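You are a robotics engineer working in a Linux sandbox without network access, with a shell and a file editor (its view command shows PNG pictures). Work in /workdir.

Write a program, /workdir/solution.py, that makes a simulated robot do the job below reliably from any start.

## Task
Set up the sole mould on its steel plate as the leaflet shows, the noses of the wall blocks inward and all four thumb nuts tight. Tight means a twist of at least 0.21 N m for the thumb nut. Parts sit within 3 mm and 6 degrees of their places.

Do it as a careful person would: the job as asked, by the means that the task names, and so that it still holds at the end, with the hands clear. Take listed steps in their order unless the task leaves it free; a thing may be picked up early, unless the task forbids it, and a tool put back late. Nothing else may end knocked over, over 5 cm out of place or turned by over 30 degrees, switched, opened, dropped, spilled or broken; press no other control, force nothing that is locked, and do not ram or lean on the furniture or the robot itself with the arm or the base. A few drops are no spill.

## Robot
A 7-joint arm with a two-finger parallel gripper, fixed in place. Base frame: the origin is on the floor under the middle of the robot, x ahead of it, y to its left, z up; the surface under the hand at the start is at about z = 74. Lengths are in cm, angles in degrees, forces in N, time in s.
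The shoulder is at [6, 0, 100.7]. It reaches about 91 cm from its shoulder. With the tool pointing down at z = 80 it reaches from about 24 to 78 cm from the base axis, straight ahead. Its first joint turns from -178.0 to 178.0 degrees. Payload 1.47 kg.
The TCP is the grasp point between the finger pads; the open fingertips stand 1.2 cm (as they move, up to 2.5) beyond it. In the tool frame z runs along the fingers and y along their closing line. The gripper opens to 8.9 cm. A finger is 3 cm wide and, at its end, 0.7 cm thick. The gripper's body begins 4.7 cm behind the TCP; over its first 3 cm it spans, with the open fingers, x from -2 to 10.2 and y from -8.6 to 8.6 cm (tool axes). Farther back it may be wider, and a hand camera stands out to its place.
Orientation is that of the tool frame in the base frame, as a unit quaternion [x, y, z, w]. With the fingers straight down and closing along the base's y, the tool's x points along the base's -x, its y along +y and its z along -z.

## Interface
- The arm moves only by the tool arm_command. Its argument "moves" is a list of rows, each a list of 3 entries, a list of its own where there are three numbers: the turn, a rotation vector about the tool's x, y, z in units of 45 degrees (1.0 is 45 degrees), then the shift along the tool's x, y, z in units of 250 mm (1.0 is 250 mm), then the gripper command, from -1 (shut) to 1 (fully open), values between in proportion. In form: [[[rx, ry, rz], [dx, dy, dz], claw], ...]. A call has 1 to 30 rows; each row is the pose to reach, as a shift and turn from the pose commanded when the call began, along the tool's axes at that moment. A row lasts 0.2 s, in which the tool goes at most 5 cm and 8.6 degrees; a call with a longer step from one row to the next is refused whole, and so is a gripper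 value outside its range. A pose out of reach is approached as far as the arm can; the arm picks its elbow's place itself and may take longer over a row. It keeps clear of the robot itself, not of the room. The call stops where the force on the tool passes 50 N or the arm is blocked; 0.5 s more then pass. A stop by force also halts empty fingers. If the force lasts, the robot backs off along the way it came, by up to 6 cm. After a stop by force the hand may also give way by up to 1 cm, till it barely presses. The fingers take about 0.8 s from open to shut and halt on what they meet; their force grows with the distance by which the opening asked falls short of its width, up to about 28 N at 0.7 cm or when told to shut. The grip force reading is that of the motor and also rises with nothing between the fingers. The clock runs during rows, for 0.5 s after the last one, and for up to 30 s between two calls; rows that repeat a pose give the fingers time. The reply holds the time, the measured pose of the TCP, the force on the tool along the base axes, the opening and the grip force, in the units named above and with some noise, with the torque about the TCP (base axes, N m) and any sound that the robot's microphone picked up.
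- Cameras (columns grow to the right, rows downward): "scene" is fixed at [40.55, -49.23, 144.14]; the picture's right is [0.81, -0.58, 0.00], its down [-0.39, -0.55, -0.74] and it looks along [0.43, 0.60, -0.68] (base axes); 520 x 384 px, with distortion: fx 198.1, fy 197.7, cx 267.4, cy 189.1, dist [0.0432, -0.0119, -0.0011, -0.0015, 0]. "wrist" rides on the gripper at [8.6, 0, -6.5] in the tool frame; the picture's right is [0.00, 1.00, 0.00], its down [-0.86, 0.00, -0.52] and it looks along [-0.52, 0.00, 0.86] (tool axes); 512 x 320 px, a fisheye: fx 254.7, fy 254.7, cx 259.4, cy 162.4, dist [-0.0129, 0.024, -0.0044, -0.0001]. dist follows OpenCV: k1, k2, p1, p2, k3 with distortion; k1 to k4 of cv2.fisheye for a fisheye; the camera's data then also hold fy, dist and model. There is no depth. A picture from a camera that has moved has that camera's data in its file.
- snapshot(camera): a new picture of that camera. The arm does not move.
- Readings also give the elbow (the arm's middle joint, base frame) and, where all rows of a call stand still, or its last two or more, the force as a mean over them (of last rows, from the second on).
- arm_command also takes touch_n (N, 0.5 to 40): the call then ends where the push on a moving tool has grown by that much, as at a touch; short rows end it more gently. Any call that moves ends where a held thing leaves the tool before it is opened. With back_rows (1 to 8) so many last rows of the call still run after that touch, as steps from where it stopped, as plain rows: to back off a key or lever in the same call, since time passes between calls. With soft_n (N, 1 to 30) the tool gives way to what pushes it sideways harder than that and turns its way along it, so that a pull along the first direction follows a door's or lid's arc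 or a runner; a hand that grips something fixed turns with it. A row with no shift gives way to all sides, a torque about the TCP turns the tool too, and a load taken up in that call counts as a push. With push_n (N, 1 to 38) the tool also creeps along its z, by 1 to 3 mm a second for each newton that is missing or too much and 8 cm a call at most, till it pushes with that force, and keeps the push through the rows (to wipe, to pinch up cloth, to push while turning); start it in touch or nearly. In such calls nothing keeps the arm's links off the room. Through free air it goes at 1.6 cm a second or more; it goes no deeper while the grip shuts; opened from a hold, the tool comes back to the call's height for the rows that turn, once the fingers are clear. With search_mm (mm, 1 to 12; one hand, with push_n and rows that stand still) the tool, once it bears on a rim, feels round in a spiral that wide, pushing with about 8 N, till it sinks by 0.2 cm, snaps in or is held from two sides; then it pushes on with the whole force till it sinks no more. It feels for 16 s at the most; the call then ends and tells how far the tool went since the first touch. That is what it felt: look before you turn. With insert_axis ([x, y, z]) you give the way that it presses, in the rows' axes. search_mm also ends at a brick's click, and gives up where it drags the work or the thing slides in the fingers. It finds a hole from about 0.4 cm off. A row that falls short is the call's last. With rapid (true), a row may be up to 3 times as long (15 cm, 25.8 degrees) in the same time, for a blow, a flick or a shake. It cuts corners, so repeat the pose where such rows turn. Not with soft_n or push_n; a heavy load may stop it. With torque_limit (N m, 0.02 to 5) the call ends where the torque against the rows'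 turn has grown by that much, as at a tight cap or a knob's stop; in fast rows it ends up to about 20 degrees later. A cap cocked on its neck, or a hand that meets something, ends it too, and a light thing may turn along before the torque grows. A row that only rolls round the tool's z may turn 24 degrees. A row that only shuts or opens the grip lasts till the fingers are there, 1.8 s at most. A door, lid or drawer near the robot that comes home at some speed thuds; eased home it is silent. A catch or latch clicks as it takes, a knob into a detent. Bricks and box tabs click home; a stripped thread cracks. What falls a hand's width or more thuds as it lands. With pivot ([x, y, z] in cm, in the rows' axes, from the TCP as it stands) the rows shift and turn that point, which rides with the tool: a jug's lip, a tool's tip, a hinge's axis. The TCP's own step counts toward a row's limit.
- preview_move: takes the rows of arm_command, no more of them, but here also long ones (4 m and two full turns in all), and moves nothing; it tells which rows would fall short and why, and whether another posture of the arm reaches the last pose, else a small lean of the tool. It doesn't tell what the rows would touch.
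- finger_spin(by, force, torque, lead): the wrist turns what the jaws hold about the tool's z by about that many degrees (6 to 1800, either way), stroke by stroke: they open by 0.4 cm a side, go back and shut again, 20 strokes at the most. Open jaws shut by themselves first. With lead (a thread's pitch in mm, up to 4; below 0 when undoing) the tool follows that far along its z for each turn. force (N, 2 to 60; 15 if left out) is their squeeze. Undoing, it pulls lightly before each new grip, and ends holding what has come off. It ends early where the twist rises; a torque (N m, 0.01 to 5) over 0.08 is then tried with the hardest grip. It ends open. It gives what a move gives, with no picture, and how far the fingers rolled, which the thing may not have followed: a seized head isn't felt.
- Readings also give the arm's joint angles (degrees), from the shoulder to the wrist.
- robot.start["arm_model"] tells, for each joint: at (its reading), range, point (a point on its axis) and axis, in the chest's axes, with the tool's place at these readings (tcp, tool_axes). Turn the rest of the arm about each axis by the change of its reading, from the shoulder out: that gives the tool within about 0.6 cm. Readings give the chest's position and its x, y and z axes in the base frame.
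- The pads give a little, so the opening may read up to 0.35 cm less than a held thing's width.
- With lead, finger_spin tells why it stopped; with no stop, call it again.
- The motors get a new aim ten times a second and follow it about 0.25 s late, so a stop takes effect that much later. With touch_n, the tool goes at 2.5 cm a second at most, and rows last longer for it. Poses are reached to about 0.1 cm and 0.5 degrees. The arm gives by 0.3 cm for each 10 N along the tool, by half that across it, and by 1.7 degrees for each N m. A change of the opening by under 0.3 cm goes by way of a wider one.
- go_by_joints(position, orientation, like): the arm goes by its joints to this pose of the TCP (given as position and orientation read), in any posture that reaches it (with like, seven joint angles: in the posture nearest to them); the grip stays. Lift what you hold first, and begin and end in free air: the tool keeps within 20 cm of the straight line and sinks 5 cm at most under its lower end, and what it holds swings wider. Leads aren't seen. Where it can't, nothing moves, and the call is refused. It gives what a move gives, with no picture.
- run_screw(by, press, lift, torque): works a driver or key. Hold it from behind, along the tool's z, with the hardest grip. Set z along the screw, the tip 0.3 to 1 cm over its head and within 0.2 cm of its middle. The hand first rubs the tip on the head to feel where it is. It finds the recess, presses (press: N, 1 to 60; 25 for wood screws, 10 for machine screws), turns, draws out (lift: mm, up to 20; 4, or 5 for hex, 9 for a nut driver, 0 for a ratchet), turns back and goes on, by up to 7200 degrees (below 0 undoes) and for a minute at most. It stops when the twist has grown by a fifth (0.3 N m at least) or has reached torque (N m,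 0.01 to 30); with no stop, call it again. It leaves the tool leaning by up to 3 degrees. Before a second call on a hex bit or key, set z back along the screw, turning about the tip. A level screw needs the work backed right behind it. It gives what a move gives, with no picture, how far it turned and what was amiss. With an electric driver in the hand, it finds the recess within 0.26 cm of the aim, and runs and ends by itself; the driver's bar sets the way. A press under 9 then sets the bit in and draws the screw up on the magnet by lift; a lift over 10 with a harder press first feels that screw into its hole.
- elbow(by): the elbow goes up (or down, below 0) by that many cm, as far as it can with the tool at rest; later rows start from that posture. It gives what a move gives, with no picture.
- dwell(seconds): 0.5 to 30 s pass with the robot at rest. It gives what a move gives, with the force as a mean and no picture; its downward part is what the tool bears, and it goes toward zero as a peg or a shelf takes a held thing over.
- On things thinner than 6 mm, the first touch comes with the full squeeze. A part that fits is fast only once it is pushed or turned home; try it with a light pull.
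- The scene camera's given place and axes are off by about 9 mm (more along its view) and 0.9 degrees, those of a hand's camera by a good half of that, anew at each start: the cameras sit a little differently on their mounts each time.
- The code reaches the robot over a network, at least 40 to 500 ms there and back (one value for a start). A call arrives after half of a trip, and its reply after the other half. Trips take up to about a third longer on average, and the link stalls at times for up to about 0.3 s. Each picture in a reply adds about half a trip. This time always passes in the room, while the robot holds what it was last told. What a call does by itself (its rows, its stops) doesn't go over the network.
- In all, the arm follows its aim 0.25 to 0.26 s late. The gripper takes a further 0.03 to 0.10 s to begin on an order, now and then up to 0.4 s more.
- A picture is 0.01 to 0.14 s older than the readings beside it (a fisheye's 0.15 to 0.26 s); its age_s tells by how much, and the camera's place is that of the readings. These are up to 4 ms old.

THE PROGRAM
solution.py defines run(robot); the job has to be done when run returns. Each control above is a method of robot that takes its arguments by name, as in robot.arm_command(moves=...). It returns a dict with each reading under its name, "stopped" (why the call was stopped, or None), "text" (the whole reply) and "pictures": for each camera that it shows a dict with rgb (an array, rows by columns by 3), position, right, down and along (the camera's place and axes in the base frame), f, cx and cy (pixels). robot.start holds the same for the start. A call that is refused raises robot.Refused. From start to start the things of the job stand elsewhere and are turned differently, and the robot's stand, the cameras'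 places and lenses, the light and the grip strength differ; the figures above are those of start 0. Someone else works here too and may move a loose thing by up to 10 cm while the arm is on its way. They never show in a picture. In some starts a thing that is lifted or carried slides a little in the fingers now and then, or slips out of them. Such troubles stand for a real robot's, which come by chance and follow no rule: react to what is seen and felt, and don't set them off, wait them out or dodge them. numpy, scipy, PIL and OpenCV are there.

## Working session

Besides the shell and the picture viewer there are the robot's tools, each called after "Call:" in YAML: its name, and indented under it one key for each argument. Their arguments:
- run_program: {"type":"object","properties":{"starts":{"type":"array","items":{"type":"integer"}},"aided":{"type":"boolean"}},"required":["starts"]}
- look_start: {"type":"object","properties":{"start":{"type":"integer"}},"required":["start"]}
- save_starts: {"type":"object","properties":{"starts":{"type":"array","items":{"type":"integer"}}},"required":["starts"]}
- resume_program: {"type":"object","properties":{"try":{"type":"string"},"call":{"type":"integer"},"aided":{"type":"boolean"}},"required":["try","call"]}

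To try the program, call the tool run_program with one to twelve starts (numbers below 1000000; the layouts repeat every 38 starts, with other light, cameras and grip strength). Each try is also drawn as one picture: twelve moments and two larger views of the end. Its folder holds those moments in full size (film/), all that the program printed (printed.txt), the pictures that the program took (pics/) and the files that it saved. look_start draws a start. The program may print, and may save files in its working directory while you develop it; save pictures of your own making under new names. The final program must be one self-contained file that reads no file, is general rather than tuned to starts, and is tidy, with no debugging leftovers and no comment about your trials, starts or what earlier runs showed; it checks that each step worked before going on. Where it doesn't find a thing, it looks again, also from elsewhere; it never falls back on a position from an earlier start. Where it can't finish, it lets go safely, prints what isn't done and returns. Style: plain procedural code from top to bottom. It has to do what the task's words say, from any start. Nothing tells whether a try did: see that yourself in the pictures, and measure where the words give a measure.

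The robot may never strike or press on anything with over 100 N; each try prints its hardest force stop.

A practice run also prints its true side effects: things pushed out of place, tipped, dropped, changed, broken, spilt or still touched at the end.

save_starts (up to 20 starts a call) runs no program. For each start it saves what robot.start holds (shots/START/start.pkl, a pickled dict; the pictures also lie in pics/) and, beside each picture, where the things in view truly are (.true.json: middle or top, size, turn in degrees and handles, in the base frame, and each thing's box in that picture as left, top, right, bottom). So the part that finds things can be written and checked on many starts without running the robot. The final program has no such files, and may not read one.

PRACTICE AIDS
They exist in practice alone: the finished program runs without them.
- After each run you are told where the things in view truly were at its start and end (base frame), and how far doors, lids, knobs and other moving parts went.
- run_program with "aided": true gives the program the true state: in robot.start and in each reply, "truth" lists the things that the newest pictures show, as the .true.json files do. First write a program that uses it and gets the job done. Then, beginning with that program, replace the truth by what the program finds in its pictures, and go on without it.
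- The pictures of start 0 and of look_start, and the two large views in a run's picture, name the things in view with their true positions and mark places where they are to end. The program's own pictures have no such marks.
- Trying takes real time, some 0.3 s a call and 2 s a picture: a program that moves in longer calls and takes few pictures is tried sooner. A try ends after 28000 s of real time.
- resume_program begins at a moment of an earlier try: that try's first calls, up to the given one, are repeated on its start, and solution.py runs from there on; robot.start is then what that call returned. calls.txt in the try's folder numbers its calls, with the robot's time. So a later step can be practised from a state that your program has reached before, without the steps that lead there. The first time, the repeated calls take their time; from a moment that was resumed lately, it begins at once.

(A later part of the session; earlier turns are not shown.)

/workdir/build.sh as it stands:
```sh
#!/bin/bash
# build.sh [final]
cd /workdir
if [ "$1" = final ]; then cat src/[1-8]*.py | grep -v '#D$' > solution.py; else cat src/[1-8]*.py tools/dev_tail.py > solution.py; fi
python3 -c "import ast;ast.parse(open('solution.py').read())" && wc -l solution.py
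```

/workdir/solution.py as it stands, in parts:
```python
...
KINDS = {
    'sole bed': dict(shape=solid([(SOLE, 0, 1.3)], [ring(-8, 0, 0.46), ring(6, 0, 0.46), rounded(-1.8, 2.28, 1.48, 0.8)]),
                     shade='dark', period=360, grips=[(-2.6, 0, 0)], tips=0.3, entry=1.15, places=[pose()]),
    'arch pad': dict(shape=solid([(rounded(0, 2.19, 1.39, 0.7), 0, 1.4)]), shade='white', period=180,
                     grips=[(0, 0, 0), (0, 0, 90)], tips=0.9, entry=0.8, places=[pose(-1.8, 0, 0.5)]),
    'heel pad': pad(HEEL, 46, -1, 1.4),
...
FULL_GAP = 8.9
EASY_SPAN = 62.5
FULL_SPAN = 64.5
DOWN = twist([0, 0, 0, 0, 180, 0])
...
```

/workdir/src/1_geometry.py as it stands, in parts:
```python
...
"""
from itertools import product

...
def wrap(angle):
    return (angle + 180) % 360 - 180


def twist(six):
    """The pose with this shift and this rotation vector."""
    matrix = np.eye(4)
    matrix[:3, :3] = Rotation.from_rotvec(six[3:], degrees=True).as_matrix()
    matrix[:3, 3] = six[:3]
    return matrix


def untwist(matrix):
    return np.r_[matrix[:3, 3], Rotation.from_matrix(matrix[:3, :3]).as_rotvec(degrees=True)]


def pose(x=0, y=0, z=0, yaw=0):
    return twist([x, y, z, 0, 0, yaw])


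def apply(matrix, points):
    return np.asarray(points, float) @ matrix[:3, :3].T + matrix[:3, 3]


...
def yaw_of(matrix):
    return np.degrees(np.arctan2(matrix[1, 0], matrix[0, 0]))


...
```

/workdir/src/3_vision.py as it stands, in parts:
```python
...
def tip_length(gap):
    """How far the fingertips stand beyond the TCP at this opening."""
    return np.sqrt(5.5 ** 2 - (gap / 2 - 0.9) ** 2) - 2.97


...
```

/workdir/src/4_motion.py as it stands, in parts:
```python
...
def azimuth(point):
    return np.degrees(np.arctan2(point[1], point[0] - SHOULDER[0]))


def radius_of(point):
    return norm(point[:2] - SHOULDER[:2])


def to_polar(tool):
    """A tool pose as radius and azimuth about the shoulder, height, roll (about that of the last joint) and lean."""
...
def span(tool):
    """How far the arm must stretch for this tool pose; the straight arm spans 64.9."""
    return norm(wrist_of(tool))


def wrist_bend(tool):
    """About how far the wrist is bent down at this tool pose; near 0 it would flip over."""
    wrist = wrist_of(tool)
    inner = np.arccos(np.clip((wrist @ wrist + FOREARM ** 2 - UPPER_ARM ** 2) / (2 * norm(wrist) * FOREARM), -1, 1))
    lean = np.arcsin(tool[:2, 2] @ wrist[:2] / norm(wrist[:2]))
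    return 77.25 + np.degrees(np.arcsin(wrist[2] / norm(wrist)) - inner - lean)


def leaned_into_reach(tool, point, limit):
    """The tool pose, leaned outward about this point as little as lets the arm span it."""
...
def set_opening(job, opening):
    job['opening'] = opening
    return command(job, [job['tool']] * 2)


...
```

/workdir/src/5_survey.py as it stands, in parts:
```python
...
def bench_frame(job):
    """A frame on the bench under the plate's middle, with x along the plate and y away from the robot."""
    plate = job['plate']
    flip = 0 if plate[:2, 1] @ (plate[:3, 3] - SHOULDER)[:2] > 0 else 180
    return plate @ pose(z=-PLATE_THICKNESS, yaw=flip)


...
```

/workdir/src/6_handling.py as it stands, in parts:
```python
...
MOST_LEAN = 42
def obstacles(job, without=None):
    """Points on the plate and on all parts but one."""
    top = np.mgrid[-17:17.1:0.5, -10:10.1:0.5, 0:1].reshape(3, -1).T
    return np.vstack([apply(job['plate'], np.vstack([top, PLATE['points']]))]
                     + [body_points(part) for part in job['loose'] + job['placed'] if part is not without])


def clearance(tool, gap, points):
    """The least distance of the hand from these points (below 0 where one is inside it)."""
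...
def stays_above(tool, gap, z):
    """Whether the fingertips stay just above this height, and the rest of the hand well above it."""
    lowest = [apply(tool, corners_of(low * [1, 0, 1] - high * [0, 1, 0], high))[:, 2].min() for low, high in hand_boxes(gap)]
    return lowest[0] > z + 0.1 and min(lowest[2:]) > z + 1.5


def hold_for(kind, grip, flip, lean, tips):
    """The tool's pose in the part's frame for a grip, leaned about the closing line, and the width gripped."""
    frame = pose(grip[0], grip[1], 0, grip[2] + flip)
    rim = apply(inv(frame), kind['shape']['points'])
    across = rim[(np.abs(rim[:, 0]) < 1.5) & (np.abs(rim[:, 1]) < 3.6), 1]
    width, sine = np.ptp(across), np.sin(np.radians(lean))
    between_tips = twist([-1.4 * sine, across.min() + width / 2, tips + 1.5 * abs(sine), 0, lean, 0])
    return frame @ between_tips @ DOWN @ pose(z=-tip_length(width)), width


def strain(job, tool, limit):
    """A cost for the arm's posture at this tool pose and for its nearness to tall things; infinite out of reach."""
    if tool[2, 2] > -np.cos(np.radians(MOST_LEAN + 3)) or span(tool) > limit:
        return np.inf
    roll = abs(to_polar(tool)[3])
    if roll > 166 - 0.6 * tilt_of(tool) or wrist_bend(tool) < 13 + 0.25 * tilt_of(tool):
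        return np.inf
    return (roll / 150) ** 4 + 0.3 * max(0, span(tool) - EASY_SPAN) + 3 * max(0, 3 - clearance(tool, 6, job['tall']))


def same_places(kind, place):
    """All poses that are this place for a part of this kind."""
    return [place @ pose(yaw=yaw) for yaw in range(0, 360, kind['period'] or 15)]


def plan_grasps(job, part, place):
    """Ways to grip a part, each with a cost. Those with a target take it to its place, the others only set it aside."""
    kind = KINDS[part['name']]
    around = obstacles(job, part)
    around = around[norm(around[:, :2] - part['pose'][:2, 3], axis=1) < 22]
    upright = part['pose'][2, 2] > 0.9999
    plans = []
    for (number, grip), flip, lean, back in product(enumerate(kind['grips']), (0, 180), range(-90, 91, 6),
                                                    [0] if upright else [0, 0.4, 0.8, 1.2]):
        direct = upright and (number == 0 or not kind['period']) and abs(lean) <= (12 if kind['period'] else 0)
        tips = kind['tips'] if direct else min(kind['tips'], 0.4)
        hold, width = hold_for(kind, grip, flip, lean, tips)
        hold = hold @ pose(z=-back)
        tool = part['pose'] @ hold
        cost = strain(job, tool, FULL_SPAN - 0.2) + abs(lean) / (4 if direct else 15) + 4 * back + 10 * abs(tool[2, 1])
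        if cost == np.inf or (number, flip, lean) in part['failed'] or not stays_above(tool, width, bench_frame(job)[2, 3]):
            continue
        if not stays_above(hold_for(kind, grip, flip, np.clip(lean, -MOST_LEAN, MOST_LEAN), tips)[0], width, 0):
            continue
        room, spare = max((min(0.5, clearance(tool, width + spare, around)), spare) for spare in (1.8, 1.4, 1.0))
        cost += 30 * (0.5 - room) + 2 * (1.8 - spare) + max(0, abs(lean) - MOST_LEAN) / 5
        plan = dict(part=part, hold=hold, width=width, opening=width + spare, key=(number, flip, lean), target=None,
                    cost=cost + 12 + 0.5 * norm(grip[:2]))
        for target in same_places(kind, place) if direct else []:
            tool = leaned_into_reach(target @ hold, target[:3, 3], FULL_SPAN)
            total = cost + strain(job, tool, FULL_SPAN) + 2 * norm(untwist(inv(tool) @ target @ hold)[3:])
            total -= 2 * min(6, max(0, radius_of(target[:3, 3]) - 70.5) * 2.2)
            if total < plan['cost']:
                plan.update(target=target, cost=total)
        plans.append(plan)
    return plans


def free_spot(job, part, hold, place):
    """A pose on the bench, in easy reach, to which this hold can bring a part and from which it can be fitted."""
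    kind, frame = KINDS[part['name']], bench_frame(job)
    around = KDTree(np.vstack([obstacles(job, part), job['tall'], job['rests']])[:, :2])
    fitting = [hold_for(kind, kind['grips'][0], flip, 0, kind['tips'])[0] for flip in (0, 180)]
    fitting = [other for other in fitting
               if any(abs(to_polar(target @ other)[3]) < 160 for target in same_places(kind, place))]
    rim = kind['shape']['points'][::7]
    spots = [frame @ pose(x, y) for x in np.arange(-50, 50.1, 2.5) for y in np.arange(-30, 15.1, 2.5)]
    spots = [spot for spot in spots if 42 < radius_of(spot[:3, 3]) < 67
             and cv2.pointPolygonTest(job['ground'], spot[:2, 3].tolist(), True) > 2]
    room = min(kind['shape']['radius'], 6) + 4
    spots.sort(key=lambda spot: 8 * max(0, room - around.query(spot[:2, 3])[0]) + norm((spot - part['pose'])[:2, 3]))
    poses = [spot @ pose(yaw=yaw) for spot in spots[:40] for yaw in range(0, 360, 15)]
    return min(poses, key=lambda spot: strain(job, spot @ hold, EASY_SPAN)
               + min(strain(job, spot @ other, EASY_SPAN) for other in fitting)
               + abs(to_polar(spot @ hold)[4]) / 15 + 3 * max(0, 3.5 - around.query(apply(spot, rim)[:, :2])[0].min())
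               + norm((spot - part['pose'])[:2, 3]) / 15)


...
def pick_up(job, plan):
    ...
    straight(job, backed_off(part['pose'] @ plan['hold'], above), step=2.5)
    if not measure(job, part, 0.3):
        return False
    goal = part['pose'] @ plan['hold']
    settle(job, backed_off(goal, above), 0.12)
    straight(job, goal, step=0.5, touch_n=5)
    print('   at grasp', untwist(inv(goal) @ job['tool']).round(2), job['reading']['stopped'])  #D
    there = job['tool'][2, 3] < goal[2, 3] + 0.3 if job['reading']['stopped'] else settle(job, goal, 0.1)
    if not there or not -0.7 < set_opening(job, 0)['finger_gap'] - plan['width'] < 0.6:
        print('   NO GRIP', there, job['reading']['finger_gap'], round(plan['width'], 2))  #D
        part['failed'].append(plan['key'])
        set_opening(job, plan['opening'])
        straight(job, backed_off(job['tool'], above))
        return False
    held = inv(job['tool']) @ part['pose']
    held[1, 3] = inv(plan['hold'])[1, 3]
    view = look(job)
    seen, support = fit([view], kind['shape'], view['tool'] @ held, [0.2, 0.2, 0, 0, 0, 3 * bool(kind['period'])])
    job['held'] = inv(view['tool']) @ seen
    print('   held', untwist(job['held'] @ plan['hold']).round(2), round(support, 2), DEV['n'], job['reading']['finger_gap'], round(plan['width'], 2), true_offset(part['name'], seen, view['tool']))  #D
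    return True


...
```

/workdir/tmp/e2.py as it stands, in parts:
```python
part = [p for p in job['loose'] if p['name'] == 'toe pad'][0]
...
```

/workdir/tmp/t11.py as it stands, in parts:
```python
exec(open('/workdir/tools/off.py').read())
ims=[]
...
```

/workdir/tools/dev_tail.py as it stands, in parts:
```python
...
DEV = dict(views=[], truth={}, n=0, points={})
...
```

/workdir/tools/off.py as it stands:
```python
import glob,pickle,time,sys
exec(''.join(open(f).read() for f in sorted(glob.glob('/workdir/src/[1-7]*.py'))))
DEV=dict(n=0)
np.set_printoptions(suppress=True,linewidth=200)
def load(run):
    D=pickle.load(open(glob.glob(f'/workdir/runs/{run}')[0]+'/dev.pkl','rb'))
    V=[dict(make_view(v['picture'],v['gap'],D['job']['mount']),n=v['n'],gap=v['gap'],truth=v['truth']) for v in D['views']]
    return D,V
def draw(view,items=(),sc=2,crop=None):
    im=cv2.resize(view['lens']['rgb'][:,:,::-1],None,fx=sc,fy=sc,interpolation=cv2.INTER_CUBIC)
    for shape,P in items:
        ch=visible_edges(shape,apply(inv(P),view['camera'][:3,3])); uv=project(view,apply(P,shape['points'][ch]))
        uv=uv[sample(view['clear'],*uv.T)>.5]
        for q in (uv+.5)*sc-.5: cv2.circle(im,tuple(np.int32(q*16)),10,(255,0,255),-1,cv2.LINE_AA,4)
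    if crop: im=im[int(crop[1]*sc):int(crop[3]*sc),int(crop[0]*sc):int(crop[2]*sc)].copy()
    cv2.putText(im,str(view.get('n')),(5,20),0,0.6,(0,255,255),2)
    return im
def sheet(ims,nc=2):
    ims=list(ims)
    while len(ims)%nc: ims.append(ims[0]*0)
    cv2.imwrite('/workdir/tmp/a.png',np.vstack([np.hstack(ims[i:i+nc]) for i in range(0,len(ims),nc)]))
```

View /workdir/tmp/a.png

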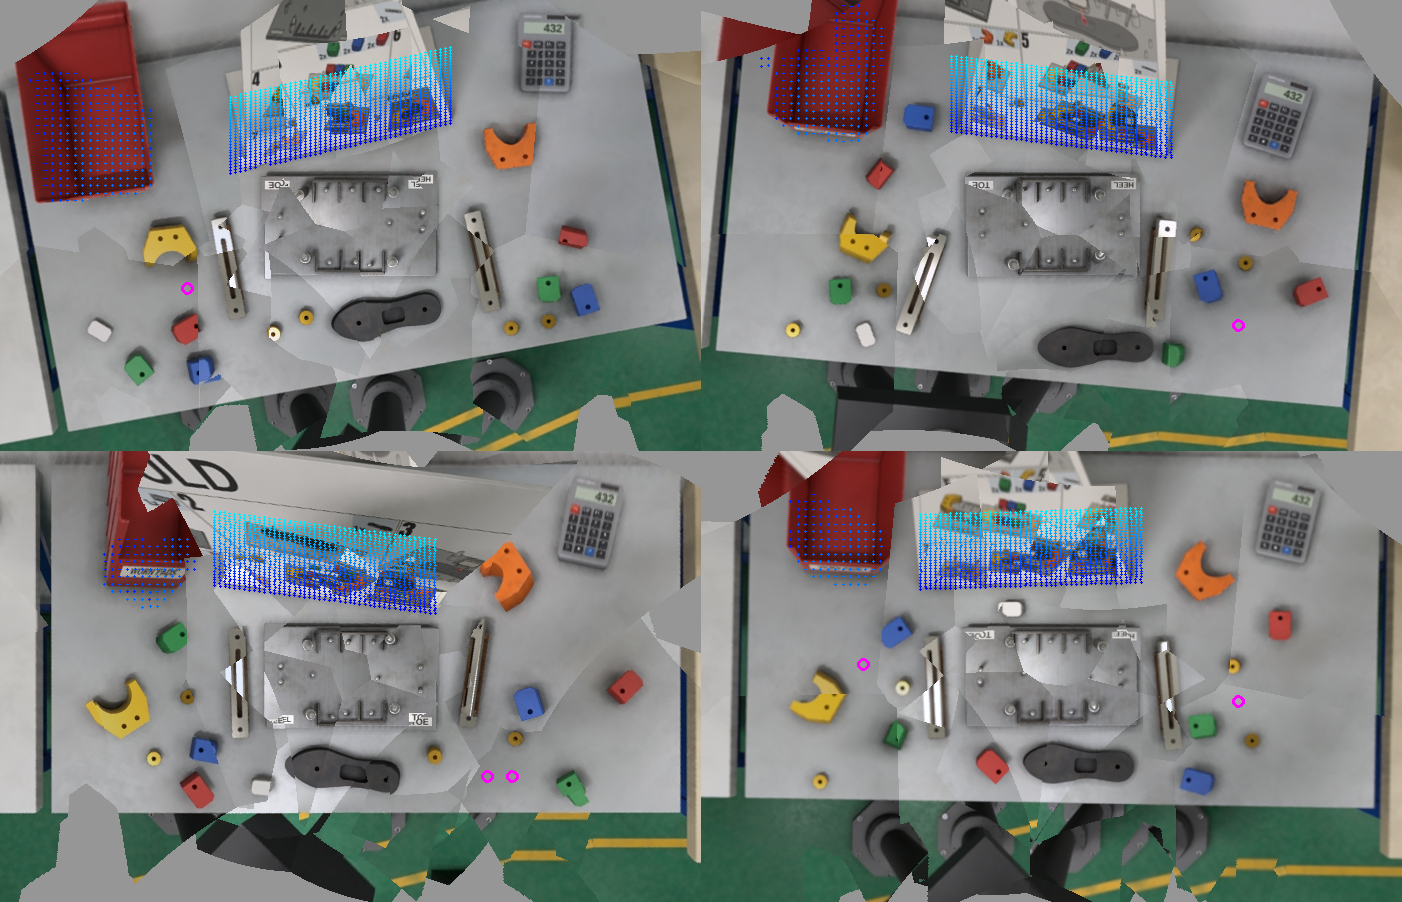

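```bash
cd /workdir && cat > tmp/t12.py <<'E'
exec(open('/workdir/tools/off.py').read())
import json,os
def truth(s):
    T={}
    for f in glob.glob(f'shots/{s}/pics/*.true.json'):
        J=json.load(open(f)); J=J if isinstance(J,list) else J.get('things',J)
        for t in J: T[(t['name'],tuple(t['centre']))]=t
    return list(T.values())
if __name__=='__main__':
  for s in (5,2):
    D=pickle.load(open(f'runs/012_start{s}/dev.pkl','rb')); job=D['points'][min(D['points'])]
    for p in job['loose']:
        for t in truth(s):
            if t['name']==p['name'] and norm(t['centre'][:2]-p['pose'][:2,3])<1 and 'nut' not in p['name']: print(p['name'],round(wrap(t['yaw']-yaw_of(p['pose']))),end='; ')
  print()
  for s in range(20):
    for t in truth(s):
        if t['name'] in KINDS and radius_of(np.array(t['centre']))>78:
            kind=KINDS[t['name']]; P=pose(*t['centre'][:2],74,t['yaw']); out=[]
            for n,g in enumerate(kind['grips']):
                for flip in (0,180):
                    for lean in range(0,61,3):
                        h,w=hold_for(kind,g,flip,lean,0.4); T=P@h
                        if span(T)<=64.3 and abs(to_polar(T)[3])<130: out.append((round(wrist_bend(T)-13-.25*lean),n,flip,lean,round(span(T),1),round(wrist_bend(T)))); break
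            print(s,t['name'],round(radius_of(P[:3,3]),1),'rel yaw',round(wrap(t['yaw']-azimuth(P[:3,3]))),sorted(out)[::-1][:3])
E
python3 tmp/t12.py
```

```text
toe pad 0; red wall block -90; blue wall block -90; sole bed 0; blue wall block -90; slotted cover 0; green wall block -91; heel pad 0; red wall block -91; slotted cover 0; green wall block -88; arch pad 179; red wall block -90; toe pad 1; blue wall block -90; red wall block -90; sole bed 0; heel pad -1; green wall block -90; slotted cover 0; blue wall block -90; slotted cover 0; green wall block -91; arch pad -1; 
1 toe pad 81.9 rel yaw 60 [(34, 3, 180, 18, np.float64(64.0), 52), (33, 1, 180, 33, np.float64(64.0), 55), (11, 0, 0, 36, np.float64(63.8), 33)]
2 toe pad 82.5 rel yaw 157 [(9, 1, 0, 36, np.float64(64.3), 31), (5, 4, 0, 36, np.float64(64.2), 27), (-21, 2, 0, 60, np.float64(64.2), 7)]
2 red wall block 82.6 rel yaw -53 [(13, 0, 180, 39, np.float64(64.1), 36)]
5 toe pad 82.6 rel yaw -157 [(6, 3, 0, 36, np.float64(64.3), 28), (1, 2, 0, 39, np.float64(63.7), 24), (-22, 1, 0, 60, np.float64(64.2), 6)]
6 red wall block 80.2 rel yaw 142 [(26, 1, 0, 27, np.float64(64.0), 46), (21, 0, 0, 42, np.float64(64.2), 45)]
11 toe pad 78.1 rel yaw 60 [(48, 1, 180, 9, np.float64(63.7), 64), (42, 3, 180, 9, np.float64(63.4), 58), (30, 0, 0, 21, np.float64(63.9), 49)]
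12 toe pad 84.1 rel yaw -24 [(28, 2, 180, 21, np.float64(63.9), 47), (16, 4, 180, 27, np.float64(63.6), 36), (14, 1, 180, 33, np.float64(64.0), 36)]
12 red wall block 84.0 rel yaw 99 [(10, 0, 0, 33, np.float64(64.3), 32)]
13 blue wall block 82.4 rel yaw -157 [(16, 1, 0, 30, np.float64(63.9), 37)]
16 toe pad 82.7 rel yaw -140 [(15, 0, 180, 48, np.float64(64.3), 40), (7, 2, 0, 42, np.float64(63.8), 31), (-6, 3, 0, 42, np.float64(63.9), 18)]
16 red wall block 80.2 rel yaw -93 [(26, 0, 180, 21, np.float64(64.0), 45)]
17 toe pad 79.2 rel yaw -39 [(45, 2, 180, 9, np.float64(63.6), 60), (37, 4, 180, 12, np.float64(63.5), 53), (26, 1, 180, 27, np.float64(63.7), 46)]
18 toe pad 78.0 rel yaw -3 [(49, 2, 180, 6, np.float64(64.3), 64), (42, 1, 180, 9, np.float64(63.4), 57), (38, 4, 180, 15, np.float64(63.9), 54)]
```

```bash
cd /workdir && python3 - <<'E'
s=open('src/6_handling.py').read()
a=s.index('def hold_for('); b=s.index('def strain(')
s=s[:a]+'''def hold_for(kind, grip, lean, tips, short=0):
    """The tool's pose in the part's frame for a grip, leaned about the closing line and falling short, and the width."""
    sine = np.sin(np.radians(lean))
    frame = pose(*grip[:2], 0, grip[2]) @ twist([short * np.sign(lean) - 1.4 * sine, 0, tips + 1.5 * abs(sine), 0, lean, 0])
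    x, y, z = apply(inv(frame), kind['shape']['points']).T
    across = y[(np.abs(x) < 1.5) & (np.abs(y) < 3.9) & (z > 0)]
    width = np.ptp(across) if len(across) else 0
    return frame @ pose(y=across.min(initial=9) + width / 2) @ DOWN @ pose(z=-tip_length(width)), width


@cache
def holds_of(name):
    """The ways to hold a part, each with a cost. With a direct one it can be put in its place."""
    kind, holds = KINDS[name], []
    for (x, y, yaw), flip, lean, short in product(kind['grips'], (0, 180), range(-90, 91, 6), (0, 1.2)):
        direct = short == 0 and (lean == 0 if kind['period'] == 0 else abs(lean) <= 12 and (x, y, yaw) == kind['grips'][0])
        tips = kind['tips'] if direct else min(kind['tips'], 0.4)
        hold, width = hold_for(kind, (x, y, yaw + flip), lean, tips, short)
        setting_down, _ = hold_for(kind, (x, y, yaw + flip), np.clip(lean, -MOST_LEAN, MOST_LEAN), tips, short)
        if width > 1 and stays_above(setting_down, width, 0) and (short == 0 or kind['period'] and 12 < abs(lean) <= MOST_LEAN):
            cost = abs(lean) / (4 if direct else 15) + max(0, abs(lean) - MOST_LEAN) / 5 + 1.5 * short
            holds.append(dict(hold=hold, width=width, direct=direct, cost=cost, key=(x, y, yaw + flip, lean, short)))
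    return holds


'''+s[b:]
a=s.index('def plan_grasps('); b=s.index('def free_spot(')
s=s[:a]+'''def plan_grasps(job, part, place):
    """Ways to grip a part, each with a cost. Those with a target take it to its place, the others only set it aside."""
    around = obstacles(job, part)
    around = around[norm(around[:, :2] - part['pose'][:2, 3], axis=1) < 20]
    upright, bench = part['pose'][2, 2] > 0.9999, bench_frame(job)[2, 3]
    plans = []
    for way, back in product(holds_of(part['name']), [0] if upright else [0, 0.4, 0.8, 1.2]):
        hold, width = way['hold'] @ pose(z=-back), way['width']
        tool = part['pose'] @ hold
        cost = way['cost'] + strain(job, tool, FULL_SPAN - 0.1) + 4 * back + 10 * abs(tool[2, 1])
        if cost == np.inf or way['key'] in part['failed'] or not stays_above(tool, width, bench):
            continue
        room, spare = max((min(0.5, clearance(tool, width + spare, around)), spare) for spare in (1.8, 1.4, 1.0))
        cost += 30 * (0.5 - room) + 2 * (1.8 - spare)
        plan = dict(way, part=part, hold=hold, opening=min(FULL_GAP, width + spare), target=None,
                    cost=cost + 12 + 0.5 * norm(way['key'][:2]))
        for target in same_places(KINDS[part['name']], place) if upright and way['direct'] else []:
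            tool = leaned_into_reach(target @ hold, target[:3, 3], FULL_SPAN)
            total = cost + strain(job, tool, FULL_SPAN) + 2 * norm(untwist(inv(tool) @ target @ hold)[3:])
            total -= 2 * min(6, max(0, radius_of(target[:3, 3]) - 70.5) * 2.2)
            if total < plan['cost']:
                plan.update(target=target, cost=total)
        plans.append(plan)
    return plans


'''+s[b:]
s=s.replace("range(0, 360, kind['period'] or 15)","range(0, 360, kind['period'] or 45)")
s=s.replace('''    fitting = [hold_for(kind, kind['grips'][0], flip, 0, kind['tips'])[0] for flip in (0, 180)]
    fitting = [other for other in fitting
               if any(abs(to_polar(target @ other)[3]) < 160 for target in same_places(kind, place))]
''','''    fitting = [way['hold'] for way in holds_of(part['name']) if way['direct'] and way['key'][3] == 0][:2]
    fitting = [other for other in fitting
               if any(abs(to_polar(target @ other)[3]) < 160 for target in same_places(kind, place))]
''')
open('src/6_handling.py','w').write(s)
s=open('src/1_geometry.py').read()
s=s.replace("from itertools import product","from functools import cache\nfrom itertools import product")
s=s.replace('''def pose(x=0, y=0, z=0, yaw=0):
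    return twist([x, y, z, 0, 0, yaw])
''','''def pose(x=0, y=0, z=0, yaw=0):
    cos, sin = np.cos(np.radians(yaw)), np.sin(np.radians(yaw))
    return np.array([[cos, -sin, 0, x], [sin, cos, 0, y], [0, 0, 1, z], [0, 0, 0, 1]], float)
''')
open('src/1_geometry.py','w').write(s)
E
cat > tmp/t13.py <<'E'
exec(open('/workdir/tools/off.py').read())
job=dict(tall=np.zeros((0,3)))
for name in ('heel pad','toe pad','red wall block','green wall block','arch pad','thumb nut'):
    t=time.time(); H=holds_of(name); out=[]
    for yaw in range(0,181,15):
        best=0
        for r in np.arange(88,76,-0.5):
            P=pose(6+r,0,74,yaw)
            ok=[h for h in H if strain(job,P@h['hold'],64.4)<99 and stays_above(P@h['hold'],h['width'],74)]
            if ok: break
        out.append(float(r))
    print(name,len(H),out,round(time.time()-t))
for h in holds_of('toe pad'):
    if h['key'][3] in (0,18,36) and h['key'][1]>=0: print(h['key'],round(h['width'],2),h['hold'][:3,3].round(1))
E
python3 tmp/t13.py
```

```text
heel pad 290 [83.5, 83.5, 84.0, 83.0, 85.5, 85.5, 86.0, 86.5, 88.0, 88.0, 88.0, 88.0, 88.0] 1
toe pad 290 [88.0, 88.0, 88.0, 88.0, 88.0, 86.5, 86.0, 85.5, 85.5, 83.0, 84.0, 83.5, 83.5] 1
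red wall block 116 [86.0, 85.5, 85.0, 82.5, 85.0, 85.5, 86.0, 85.5, 85.0, 82.5, 85.5, 86.0, 86.5] 1
green wall block 116 [86.0, 85.5, 85.0, 82.5, 85.5, 85.5, 86.0, 85.5, 85.5, 82.5, 85.5, 86.0, 86.5] 1
arch pad 116 [86.0, 85.5, 85.5, 82.5, 85.5, 85.5, 86.0, 85.5, 85.5, 82.5, 85.5, 85.5, 86.0] 1
thumb nut 504 [85.0, 85.0, 85.0, 85.0, 85.0, 85.0, 85.0, 85.0, 85.0, 85.0, 85.0, 85.0, 85.0] 3
(1.5, 0, 90, 0, 0) 4.64 [ 1.5 -0.   3.9]
(1.5, 0, 90, 18, 0) 4.87 [1.4 0.3 3.1]
(1.5, 0, 90, 18, 1.2) 6.07 [0.8 1.4 2.9]
(1.5, 0, 90, 36, 0) 5.12 [1.2 0.5 3.1]
(1.5, 0, 90, 36, 1.2) 6.09 [0.8 1.6 3. ]
(1.5, 0, 270, 0, 0) 4.64 [1.5 0.  3.9]
(1.5, 0, 270, 18, 0) 4.87 [ 1.4 -0.3  3.1]
(1.5, 0, 270, 18, 1.2) 6.07 [ 0.8 -1.4  2.9]
(1.5, 0, 270, 36, 0) 5.12 [ 1.2 -0.5  3.1]
(1.5, 0, 270, 36, 1.2) 6.09 [ 0.8 -1.6  3. ]
(-3.4, 4, 0, 0, 0) 2.38 [-3.4  3.7  2.9]
(-3.4, 4, 0, 18, 0) 2.51 [-3.1  3.6  3.3]
(-3.4, 4, 0, 18, 1.2) 3.89 [-1.9  2.9  3.2]
(-3.4, 4, 0, 36, 0) 2.76 [-2.7  3.5  3.3]
(-3.4, 4, 0, 36, 1.2) 4.58 [-1.6  2.6  3.2]
(-3.4, 4, 180, 0, 0) 2.38 [-3.4  3.7  2.9]
(-3.4, 4, 180, 18, 0) 2.34 [-3.7  3.7  3.3]
(-3.4, 4, 180, 18, 1.2) 1.86 [-4.9  3.9  3.3]
(-3.4, 4, 180, 36, 0) 2.51 [-4.1  3.6  3.3]
(-3.4, 4, 180, 36, 1.2) 1.86 [-5.3  3.9  3.3]
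(-0.9, 3.8, -32, 0, 0) 3.56 [-1.   3.6  2.9]
(-0.9, 3.8, -32, 18, 0) 3.69 [-0.8  3.4  3.2]
(-0.9, 3.8, -32, 18, 1.2) 5.58 [-0.2  2.1  3. ]
(-0.9, 3.8, -32, 36, 0) 3.9 [-0.6  3.2  3.2]
(-0.9, 3.8, -32, 36, 1.2) 5.6 [-0.   2.   3.1]
(-0.9, 3.8, 148, 0, 0) 3.56 [-1.   3.6  2.9]
(-0.9, 3.8, 148, 18, 0) 3.61 [-1.3  3.7  3.2]
(-0.9, 3.8, 148, 18, 1.2) 3.38 [-2.4  4.4  3.2]
(-0.9, 3.8, 148, 36, 0) 3.63 [-1.6  3.9  3.3]
(-0.9, 3.8, 148, 36, 1.2) 3.38 [-2.6  4.5  3.3]
```

```bash
cd /workdir && python3 - <<'E'
s=open('src/6_handling.py').read()
a=s.index('def hold_for('); b=s.index('def strain(')
s=s[:a]+'''def between_tips(shape, x, y, yaw, lean, tips, short):
    """For a grip that leans about its closing line and falls short: the frame between the fingertips, the width
    gripped, and the angle at which the fingers meet the part's sides."""
    sine = np.sin(np.radians(lean))
    frame = pose(x, y, 0, yaw) @ twist([short * np.sign(lean) - 1.4 * sine, 0, tips + 1.5 * abs(sine), 0, lean, 0])
    local = apply(inv(frame), shape['points'])
    within = (np.abs(local[:, 0]) < 1.5) & (np.abs(local[:, 1]) < 3.9) & (local[:, 2] > 0)
    if not within.any():
        return frame, 0, 90
    across, facing = local[within, 1], shape['outward'][within] @ frame[:2, 1]
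    square = min(facing[across > across.max() - 0.1].max(), -facing[across < across.min() + 0.1].min())
    return frame @ pose(y=(across.min() + across.max()) / 2) @ DOWN, np.ptp(across), np.degrees(np.arccos(min(square, 1)))


@cache
def holds_of(name):
    """The ways to hold a part. With a direct one it can be put in its place; a skew one turns it as the fingers shut."""
    kind, holds = KINDS[name], []
    for key in product(kind['grips'], (0, 180), range(-90, 91, 6), (0, 1.2), (0, 18, -18)):
        grip, flip, lean, short, skew = key
        if (short or skew) and not (kind['period'] and 24 <= abs(lean) <= MOST_LEAN):
            continue
        direct = abs(lean) <= 12 and grip == kind['grips'][0] if kind['period'] else lean == 0
        tips = kind['tips'] if direct else min(kind['tips'], 0.4)
        (shut, width, wedge), (coming, wide, _), (leaving, _, _) = (
            between_tips(kind['shape'], *grip[:2], grip[2] + flip + turn, angle, tips, short)
            for turn, angle in [(0, lean), (skew, lean), (0, np.clip(lean, -MOST_LEAN, MOST_LEAN))])
        tcp = pose(z=-tip_length(width))
        if 1 < width and wide < 7.6 and (direct or wedge < 38) and stays_above(leaving @ tcp, width, 0):
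            cost = abs(lean) / 4 if direct else abs(lean) / 15 + max(0, abs(lean) - MOST_LEAN) / 5 + wedge / 15
            holds.append(dict(key=key, hold=coming @ tcp, shut=shut @ tcp, width=width, wide=wide, direct=direct,
                              cost=cost + 1.5 * short + abs(skew) / 4))
    return holds


'''+s[b:]
s=s.replace("hold, width = way['hold'] @ pose(z=-back), way['width']","hold, wide = way['hold'] @ pose(z=-back), way['wide']")
s=s.replace("not stays_above(tool, width, bench)","not stays_above(tool, way['width'], bench)")
s=s.replace("clearance(tool, width + spare, around)","clearance(tool, wide + spare, around)")
s=s.replace("""hold=hold, opening=min(FULL_GAP, width + spare), target=None,
                    cost=cost + 12 + 0.5 * norm(way['key'][:2]))""","""hold=hold, shut=way['shut'] @ pose(z=-back), opening=min(FULL_GAP, wide + spare),
                    target=None, cost=cost + 12 + 0.5 * norm(way['key'][0][:2]))""")
s=s.replace("way['key'][3] == 0","way['key'][2] == 0")
s=s.replace("""    held = inv(job['tool']) @ part['pose']
    held[1, 3] = inv(plan['hold'])[1, 3]
""","""    held = inv(job['tool']) @ goal @ inv(plan['shut'])
    held[1, 3] = inv(plan['shut'])[1, 3]
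""")
s=s.replace("untwist(job['held'] @ plan['hold'])","untwist(job['held'] @ plan['shut'])")
s=s.replace("""    if not there or not -0.7 < set_opening(job, 0)['finger_gap'] - plan['width'] < 0.6:""",
"""    if not there or not max(1, plan['width'] - (0.7 if plan['direct'] else 1.3)) < set_opening(job, 0)['finger_gap'] < plan['wide'] + 0.6:""")
open('src/6_handling.py','w').write(s)
s=open('tmp/t13.py').read()
s=s.replace("h['key'][3] in (0,18,36) and h['key'][1]>=0","h['key'][2] in (0,36) and h['key'][0][1]>=0").replace("round(h['width'],2),","round(h['width'],2),round(h['wide'],2),round(h['cost'],1),")
open('tmp/t13.py','w').write(s)
E
python3 tmp/t13.py
```

```text
heel pad 345 [83.5, 84.0, 83.5, 85.5, 85.5, 85.0, 87.0, 88.0, 88.0, 88.0, 88.0, 88.0, 88.0] 2
toe pad 238 [88.0, 88.0, 88.0, 88.0, 88.0, 88.0, 87.0, 83.0, 81.0, 81.5, 82.5, 84.0, 83.5] 2
red wall block 204 [86.0, 86.0, 85.5, 85.5, 85.5, 86.0, 86.0, 86.0, 85.5, 86.0, 86.0, 86.5, 86.5] 1
green wall block 204 [86.0, 86.0, 85.5, 85.5, 85.5, 86.0, 86.0, 86.0, 86.0, 86.0, 86.0, 86.5, 86.5] 1
arch pad 204 [86.0, 86.0, 86.0, 85.5, 86.0, 86.0, 86.0, 86.0, 86.0, 85.5, 86.0, 86.0, 86.0] 1
thumb nut 504 [85.0, 85.0, 85.0, 85.0, 85.0, 85.0, 85.0, 85.0, 85.0, 85.0, 85.0, 85.0, 85.0] 3
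((1.5, 0, 90), 0, 0, 0, 0) 4.64 4.64 0.0 [ 1.5 -0.   3.9]
((1.5, 0, 90), 180, 0, 0, 0) 4.64 4.64 0.0 [1.5 0.  3.9]
((-3.4, 4, 0), 180, 36, 1.2, 0) 1.86 1.86 5.4 [-5.3  3.9  3.3]
((-3.4, 4, 0), 180, 36, 1.2, 18) 1.86 2.25 9.9 [-5.1  3.2  3.3]
((-3.4, 4, 0), 180, 36, 1.2, -18) 1.86 1.83 9.9 [-5.1  4.7  3.3]
((-0.9, 3.8, -32), 0, 0, 0, 0) 3.56 3.56 1.3 [-1.   3.6  2.9]
((-0.9, 3.8, -32), 0, 36, 0, 0) 3.9 3.9 4.5 [-0.6  3.2  3.2]
((-0.9, 3.8, -32), 0, 36, 0, 18) 3.9 5.07 9.0 [-0.6  2.4  3.2]
((-0.9, 3.8, -32), 0, 36, 0, -18) 3.9 5.01 9.0 [-0.6  3.3  3.2]
((-0.9, 3.8, -32), 180, 0, 0, 0) 3.56 3.56 1.3 [-1.   3.6  2.9]
((-0.9, 3.8, -32), 180, 36, 0, 0) 3.63 3.63 3.7 [-1.6  3.9  3.3]
((-0.9, 3.8, -32), 180, 36, 0, 18) 3.63 5.07 8.2 [-1.8  2.7  3.3]
((-0.9, 3.8, -32), 180, 36, 0, -18) 3.63 4.75 8.2 [-1.4  4.2  3.3]
((-0.9, 3.8, -32), 180, 36, 1.2, 0) 3.38 3.38 5.2 [-2.6  4.5  3.3]
((-0.9, 3.8, -32), 180, 36, 1.2, 18) 3.38 3.33 9.7 [-2.8  3.8  3.3]
((-0.9, 3.8, -32), 180, 36, 1.2, -18) 3.38 4.24 9.7 [-2.4  4.9  3.3]
```

```bash
cd /workdir && sed -i 's/(direct or wedge < 38)/(direct or wedge < 52)/' src/6_handling.py && python3 tmp/t13.py | head -30 && cat > tmp/t14.py <<'E'
exec(open('/workdir/tools/off.py').read())
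for run in ('012_start5','012_start16','012_start2'):
    D=pickle.load(open(f'runs/{run}/dev.pkl','rb')); job=dict(D['points'][min(D['points'])]); job['rests']=np.zeros((0,3)); job['ground']=job['known bench']
    for name,place in job['to do']:
        for part in job['loose']:
            part['failed']=[]
            if part['name']==name and not part.get('d'):
                part['d']=1; t=time.time(); pl=plan_grasps(job,part,job['plate']@place)
                if not pl: print('  NONE',name); break
                b=min(pl,key=lambda p:p['cost'])
                if b['target'] is None:
                    sp=free_spot(job,part,b['shut'],job['plate']@place)
                    print('  ',name,round(radius_of(part['pose'][:3,3])),b['key'],round(b['cost'],1),to_polar(part['pose']@b['hold']).round(),to_polar(sp@b['hold']).round(),round(strain(job,sp@b['hold'],EASY_SPAN),1),round(time.time()-t,1))
                elif b['cost']>5 or 'nut' in name: print('  ',name,'direct',b['key'],round(b['cost'],1),round(time.time()-t,1))
                break
E
python3 tmp/t14.py
```

```text
heel pad 350 [83.5, 84.0, 83.5, 85.5, 85.5, 85.0, 87.0, 88.0, 88.0, 88.0, 88.0, 88.0, 88.0] 2
toe pad 360 [88.0, 88.0, 88.0, 88.0, 88.0, 88.0, 87.0, 85.0, 85.0, 85.5, 83.5, 84.0, 83.5] 2
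red wall block 204 [86.0, 86.0, 85.5, 85.5, 85.5, 86.0, 86.0, 86.0, 85.5, 86.0, 86.0, 86.5, 86.5] 1
green wall block 204 [86.0, 86.0, 85.5, 85.5, 85.5, 86.0, 86.0, 86.0, 86.0, 86.0, 86.0, 86.5, 86.5] 1
arch pad 204 [86.0, 86.0, 86.0, 85.5, 86.0, 86.0, 86.0, 86.0, 86.0, 85.5, 86.0, 86.0, 86.0] 1
thumb nut 504 [85.0, 85.0, 85.0, 85.0, 85.0, 85.0, 85.0, 85.0, 85.0, 85.0, 85.0, 85.0, 85.0] 3
((1.5, 0, 90), 0, 0, 0, 0) 4.64 4.64 0.0 [ 1.5 -0.   3.9]
((1.5, 0, 90), 0, 36, 0, 0) 5.12 5.12 5.0 [1.2 0.5 3.1]
((1.5, 0, 90), 0, 36, 0, 18) 5.12 6.9 9.5 [1.  0.4 3.1]
((1.5, 0, 90), 0, 36, 0, -18) 5.12 6.77 9.5 [1.2 0.6 3.1]
((1.5, 0, 90), 180, 0, 0, 0) 4.64 4.64 0.0 [1.5 0.  3.9]
((1.5, 0, 90), 180, 36, 0, 0) 5.12 5.12 5.0 [ 1.2 -0.5  3.1]
((1.5, 0, 90), 180, 36, 0, 18) 5.12 6.77 9.5 [ 1.2 -0.6  3.1]
((1.5, 0, 90), 180, 36, 0, -18) 5.12 6.9 9.5 [ 1.  -0.4  3.1]
((-3.4, 4, 0), 0, 0, 0, 0) 2.38 2.38 2.6 [-3.4  3.7  2.9]
((-3.4, 4, 0), 0, 36, 0, 0) 2.76 2.76 5.0 [-2.7  3.5  3.3]
((-3.4, 4, 0), 0, 36, 0, 18) 2.76 4.71 9.5 [-2.3  2.9  3.3]
((-3.4, 4, 0), 0, 36, 0, -18) 2.76 2.51 9.5 [-2.7  4.   3.3]
((-3.4, 4, 0), 180, 0, 0, 0) 2.38 2.38 2.6 [-3.4  3.7  2.9]
((-3.4, 4, 0), 180, 36, 0, 0) 2.51 2.51 5.0 [-4.1  3.6  3.3]
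((-3.4, 4, 0), 180, 36, 0, 18) 2.51 4.44 9.5 [-3.6  2.6  3.3]
((-3.4, 4, 0), 180, 36, 0, -18) 2.51 2.37 9.5 [-4.   4.4  3.3]
((-3.4, 4, 0), 180, 36, 1.2, 0) 1.86 1.86 5.4 [-5.3  3.9  3.3]
((-3.4, 4, 0), 180, 36, 1.2, 18) 1.86 2.25 9.9 [-5.1  3.2  3.3]
((-3.4, 4, 0), 180, 36, 1.2, -18) 1.86 1.83 9.9 [-5.1  4.7  3.3]
((-0.9, 3.8, -32), 0, 0, 0, 0) 3.56 3.56 1.3 [-1.   3.6  2.9]
((-0.9, 3.8, -32), 0, 36, 0, 0) 3.9 3.9 4.5 [-0.6  3.2  3.2]
((-0.9, 3.8, -32), 0, 36, 0, 18) 3.9 5.07 9.0 [-0.6  2.4  3.2]
((-0.9, 3.8, -32), 0, 36, 0, -18) 3.9 5.01 9.0 [-0.6  3.3  3.2]
((-0.9, 3.8, -32), 180, 0, 0, 0) 3.56 3.56 1.3 [-1.   3.6  2.9]
   heel pad 76 ((0.9, 3.8, 32), 0, 6, 0, 0) 15.9 [73. 70. 77. -4.  0. -6.] [64. 72. 77.  5. -1. -6.] 0.0 6.1
   toe pad 83 ((-0.9, 3.8, -32), 0, 36, 0, 18) 23.5 [ 84.  18.  77. -10.   6. -35.] [ 65.  11.  77.  81. -36.  -6.] 0.1 4.9
   thumb nut direct ((0, 0, 60), 180, 0, 0, 0) 0.0 3.2
   thumb nut direct ((0, 0, 60), 180, 0, 0, 0) 0.0 2.7
   thumb nut direct ((0, 0, 105), 180, 0, 0, 0) -2.8 4.4
   thumb nut direct ((0, 0, 135), 180, 0, 0, 0) -3.9 5.0
   toe pad 83 ((-3.4, -4, 0), 0, 42, 0, 0) 21.3 [ 83. -44.  77. -37.  25. -34.] [ 69. -62.  77.  68. -39. -16.] 0.0 4.1
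   red wall block 80 ((0.3, 0, 0), 180, 24, 0, 0) 14.0 [ 80. -60.  77.   2.  -1. -24.] [ 65. -61.  77. -36.  14. -19.] 0.0 6.2
   blue wall block direct ((0, 0, 90), 180, 0, 0, 0) 6.2 0.5
   thumb nut direct ((0, 0, 105), 180, 0, 0, 0) 0.0 3.1
   thumb nut 72 ((0, 0, 45), 180, 6, 0, 0) 12.4 [ 72. -52.  77. -12.   1.  -6.] [ 65. -60.  77.  -6.   1.  -6.] 0.0 8.0
   thumb nut direct ((0, 0, 150), 180, 0, 0, 0) 0.0 2.1
   thumb nut direct ((0, 0, 30), 180, 0, 0, 0) 0.0 3.6
   arch pad 68 ((0, 0, 90), 180, 18, 0, 0) 16.6 [ 68.  48.  77.   1.  -0. -18.] [ 65.  75.  77.  -1.   0. -18.] 0.0 6.7
   toe pad 82 ((-0.9, -3.8, 32), 0, 36, 0, 0) 19.0 [ 84.  22.  77.  -6.   4. -36.] [ 69.   4.  77.  61. -32. -17.] 0.0 4.0
   red wall block 83 ((0.3, 0, 0), 180, 42, 0, 0) 15.3 [ 82.   7.  77. -38.  26. -33.] [ 66.   5.  77.  79. -41.  -8.] 0.1 5.2
   blue wall block direct ((0, 0, 90), 180, 12, 0, 0) 5.7 0.8
   thumb nut direct ((0, 0, 30), 180, 0, 0, 0) 0.0 2.3
   thumb nut direct ((0, 0, 135), 180, 0, 0, 0) 0.0 2.0
   thumb nut direct ((0, 0, 45), 180, 0, 0, 0) 0.2 2.2
   thumb nut direct ((0, 0, 105), 180, 0, 0, 0) 0.0 4.1
```

```bash
cd /workdir && cat >> tools/dev_tail.py <<'E'
_checkpoint = checkpoint
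def checkpoint(job):
    _checkpoint(job)
    if len(job['to do']) <= DEV.get('leave', 0): raise SystemError('dev stop')
E
./build.sh && echo "DEV['leave'] = 11" >> solution.py && python3 -m pyflakes solution.py 2>/dev/null | head
```

```text
1330 solution.py
```

Call:
run_program:
  starts: [5,12]
  aided: true

```text
start 5: the program ran to its end; ended at 409 s after 188 calls; force stops 0; side effects: none; picture: runs/014_start5/film.png
truly, at the start (base frame, cm): mould plate middle [53.2, 44.6, 77.1], turned 125.0 degrees; sole bed middle [42.5, 28.7, 74.6], turned 136.0 degrees; arch pad middle [7.5, 73.7, 74.7], turned -86.0 degrees; heel pad middle [29.2, 72.4, 75.4], turned -138.0 degrees; toe pad middle [84.0, 27.2, 75.4], turned -138.0 degrees; red wall block middle [76.5, 6.6, 75.4], turned 21.0 degrees; blue wall block middle [67.2, -2.1, 75.4], turned 143.0 degrees; green wall block middle [65.0, 4.5, 75.4], turned -49.0 degrees; slotted cover middle [62.5, 18.7, 75.4], turned 47.0 degrees; red wall block middle [17.3, 60.0, 75.4], turned -115.0 degrees; blue wall block middle [12.9, 53.1, 75.4], turned 46.0 degrees; green wall block middle [6.0, 63.6, 75.4], turned 164.0 degrees; slotted cover middle [32.5, 59.7, 75.4], turned 45.0 degrees; thumb nut middle [33.1, 41.8, 74.7], turned -38.0 degrees; thumb nut middle [27.0, 45.1, 74.7], turned -35.0 degrees; thumb nut middle [59.9, 1.1, 74.7], turned 171.0 degrees
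truly, at the end (base frame, cm): mould plate middle [53.2, 44.6, 77.1], turned 125.0 degrees; sole bed middle [53.2, 44.6, 76.0], turned 125.0 degrees; arch pad middle [54.3, 43.1, 76.6], turned -55.0 degrees; heel pad middle [60.0, 35.0, 76.8], turned 123.0 degrees; toe pad middle [46.4, 54.2, 76.8], turned 125.0 degrees; red wall block middle [76.5, 6.6, 75.4], turned 21.0 degrees; blue wall block middle [67.2, -2.1, 75.4], turned 143.0 degrees; green wall block middle [65.0, 4.5, 75.4], turned -49.0 degrees; slotted cover middle [62.5, 18.7, 75.4], turned 47.0 degrees; red wall block middle [50.7, 37.3, 76.8], turned 124.0 degrees; blue wall block middle [12.9, 53.1, 75.4], turned 46.0 degrees; green wall block middle [6.0, 63.6, 75.4], turned 164.0 degrees; slotted cover middle [32.7, 59.3, 75.4], turned 45.0 degrees; thumb nut middle [33.1, 41.8, 74.7], turned -38.0 degrees; thumb nut middle [27.0, 45.1, 74.7], turned -35.0 degrees; thumb nut middle [59.9, 1.1, 74.7], turned 171.0 degrees
EXC SystemError('dev stop')
real 529 s, cpu 128 s, 188 calls

start 12: the program ran to its end; ended at 344 s after 192 calls; force stops 0; side effects: none; picture: runs/014_start12/film.png
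truly, at the start (base frame, cm): mould plate middle [52.2, 26.9, 77.1], turned -45.0 degrees; sole bed middle [38.3, 14.6, 74.6], turned 127.0 degrees; arch pad middle [24.6, 24.2, 74.7], turned -50.0 degrees; heel pad middle [15.2, 55.0, 75.4], turned 78.0 degrees; toe pad middle [88.1, 18.0, 75.4], turned -12.0 degrees; red wall block middle [89.0, -13.2, 75.4], turned 90.0 degrees; blue wall block middle [74.2, -2.2, 75.4], turned 153.0 degrees; green wall block middle [68.2, -19.5, 75.4], turned -15.0 degrees; slotted cover middle [70.2, 9.8, 75.4], turned 37.0 degrees; red wall block middle [14.6, 33.3, 75.4], turned -8.0 degrees; blue wall block middle [21.3, 37.4, 75.4], turned 35.0 degrees; green wall block middle [31.5, 57.7, 75.4], turned -100.0 degrees; slotted cover middle [35.5, 41.8, 75.4], turned 47.0 degrees; thumb nut middle [26.1, 47.1, 74.7], turned 142.0 degrees; thumb nut middle [13.0, 43.4, 74.7], turned 160.0 degrees; thumb nut middle [53.4, 4.6, 74.7], turned -178.0 degrees
truly, at the end (base frame, cm): mould plate middle [52.2, 26.9, 77.1], turned -45.0 degrees; sole bed middle [52.2, 26.9, 76.0], turned -45.0 degrees; arch pad middle [50.9, 28.1, 76.6], turned 135.0 degrees; heel pad middle [43.9, 35.3, 76.8], turned -44.0 degrees; toe pad middle [60.5, 18.6, 76.8], turned -46.0 degrees; red wall block middle [89.0, -13.2, 75.4], turned 90.0 degrees; blue wall block middle [74.2, -2.2, 75.4], turned 153.0 degrees; green wall block middle [68.2, -19.5, 75.4], turned -15.0 degrees; slotted cover middle [70.2, 9.8, 75.4], turned 37.0 degrees; red wall block middle [53.4, 34.6, 76.8], turned -45.0 degrees; blue wall block middle [21.3, 37.4, 75.4], turned 35.0 degrees; green wall block middle [31.5, 57.7, 75.4], turned -100.0 degrees; slotted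 cover middle [35.5, 41.8, 75.4], turned 47.0 degrees; thumb nut middle [26.1, 47.1, 74.7], turned 142.0 degrees; thumb nut middle [13.0, 43.4, 74.7], turned 160.0 degrees; thumb nut middle [53.4, 4.6, 74.7], turned -178.0 degrees
EXC SystemError('dev stop')
real 467 s, cpu 125 s, 192 calls
```

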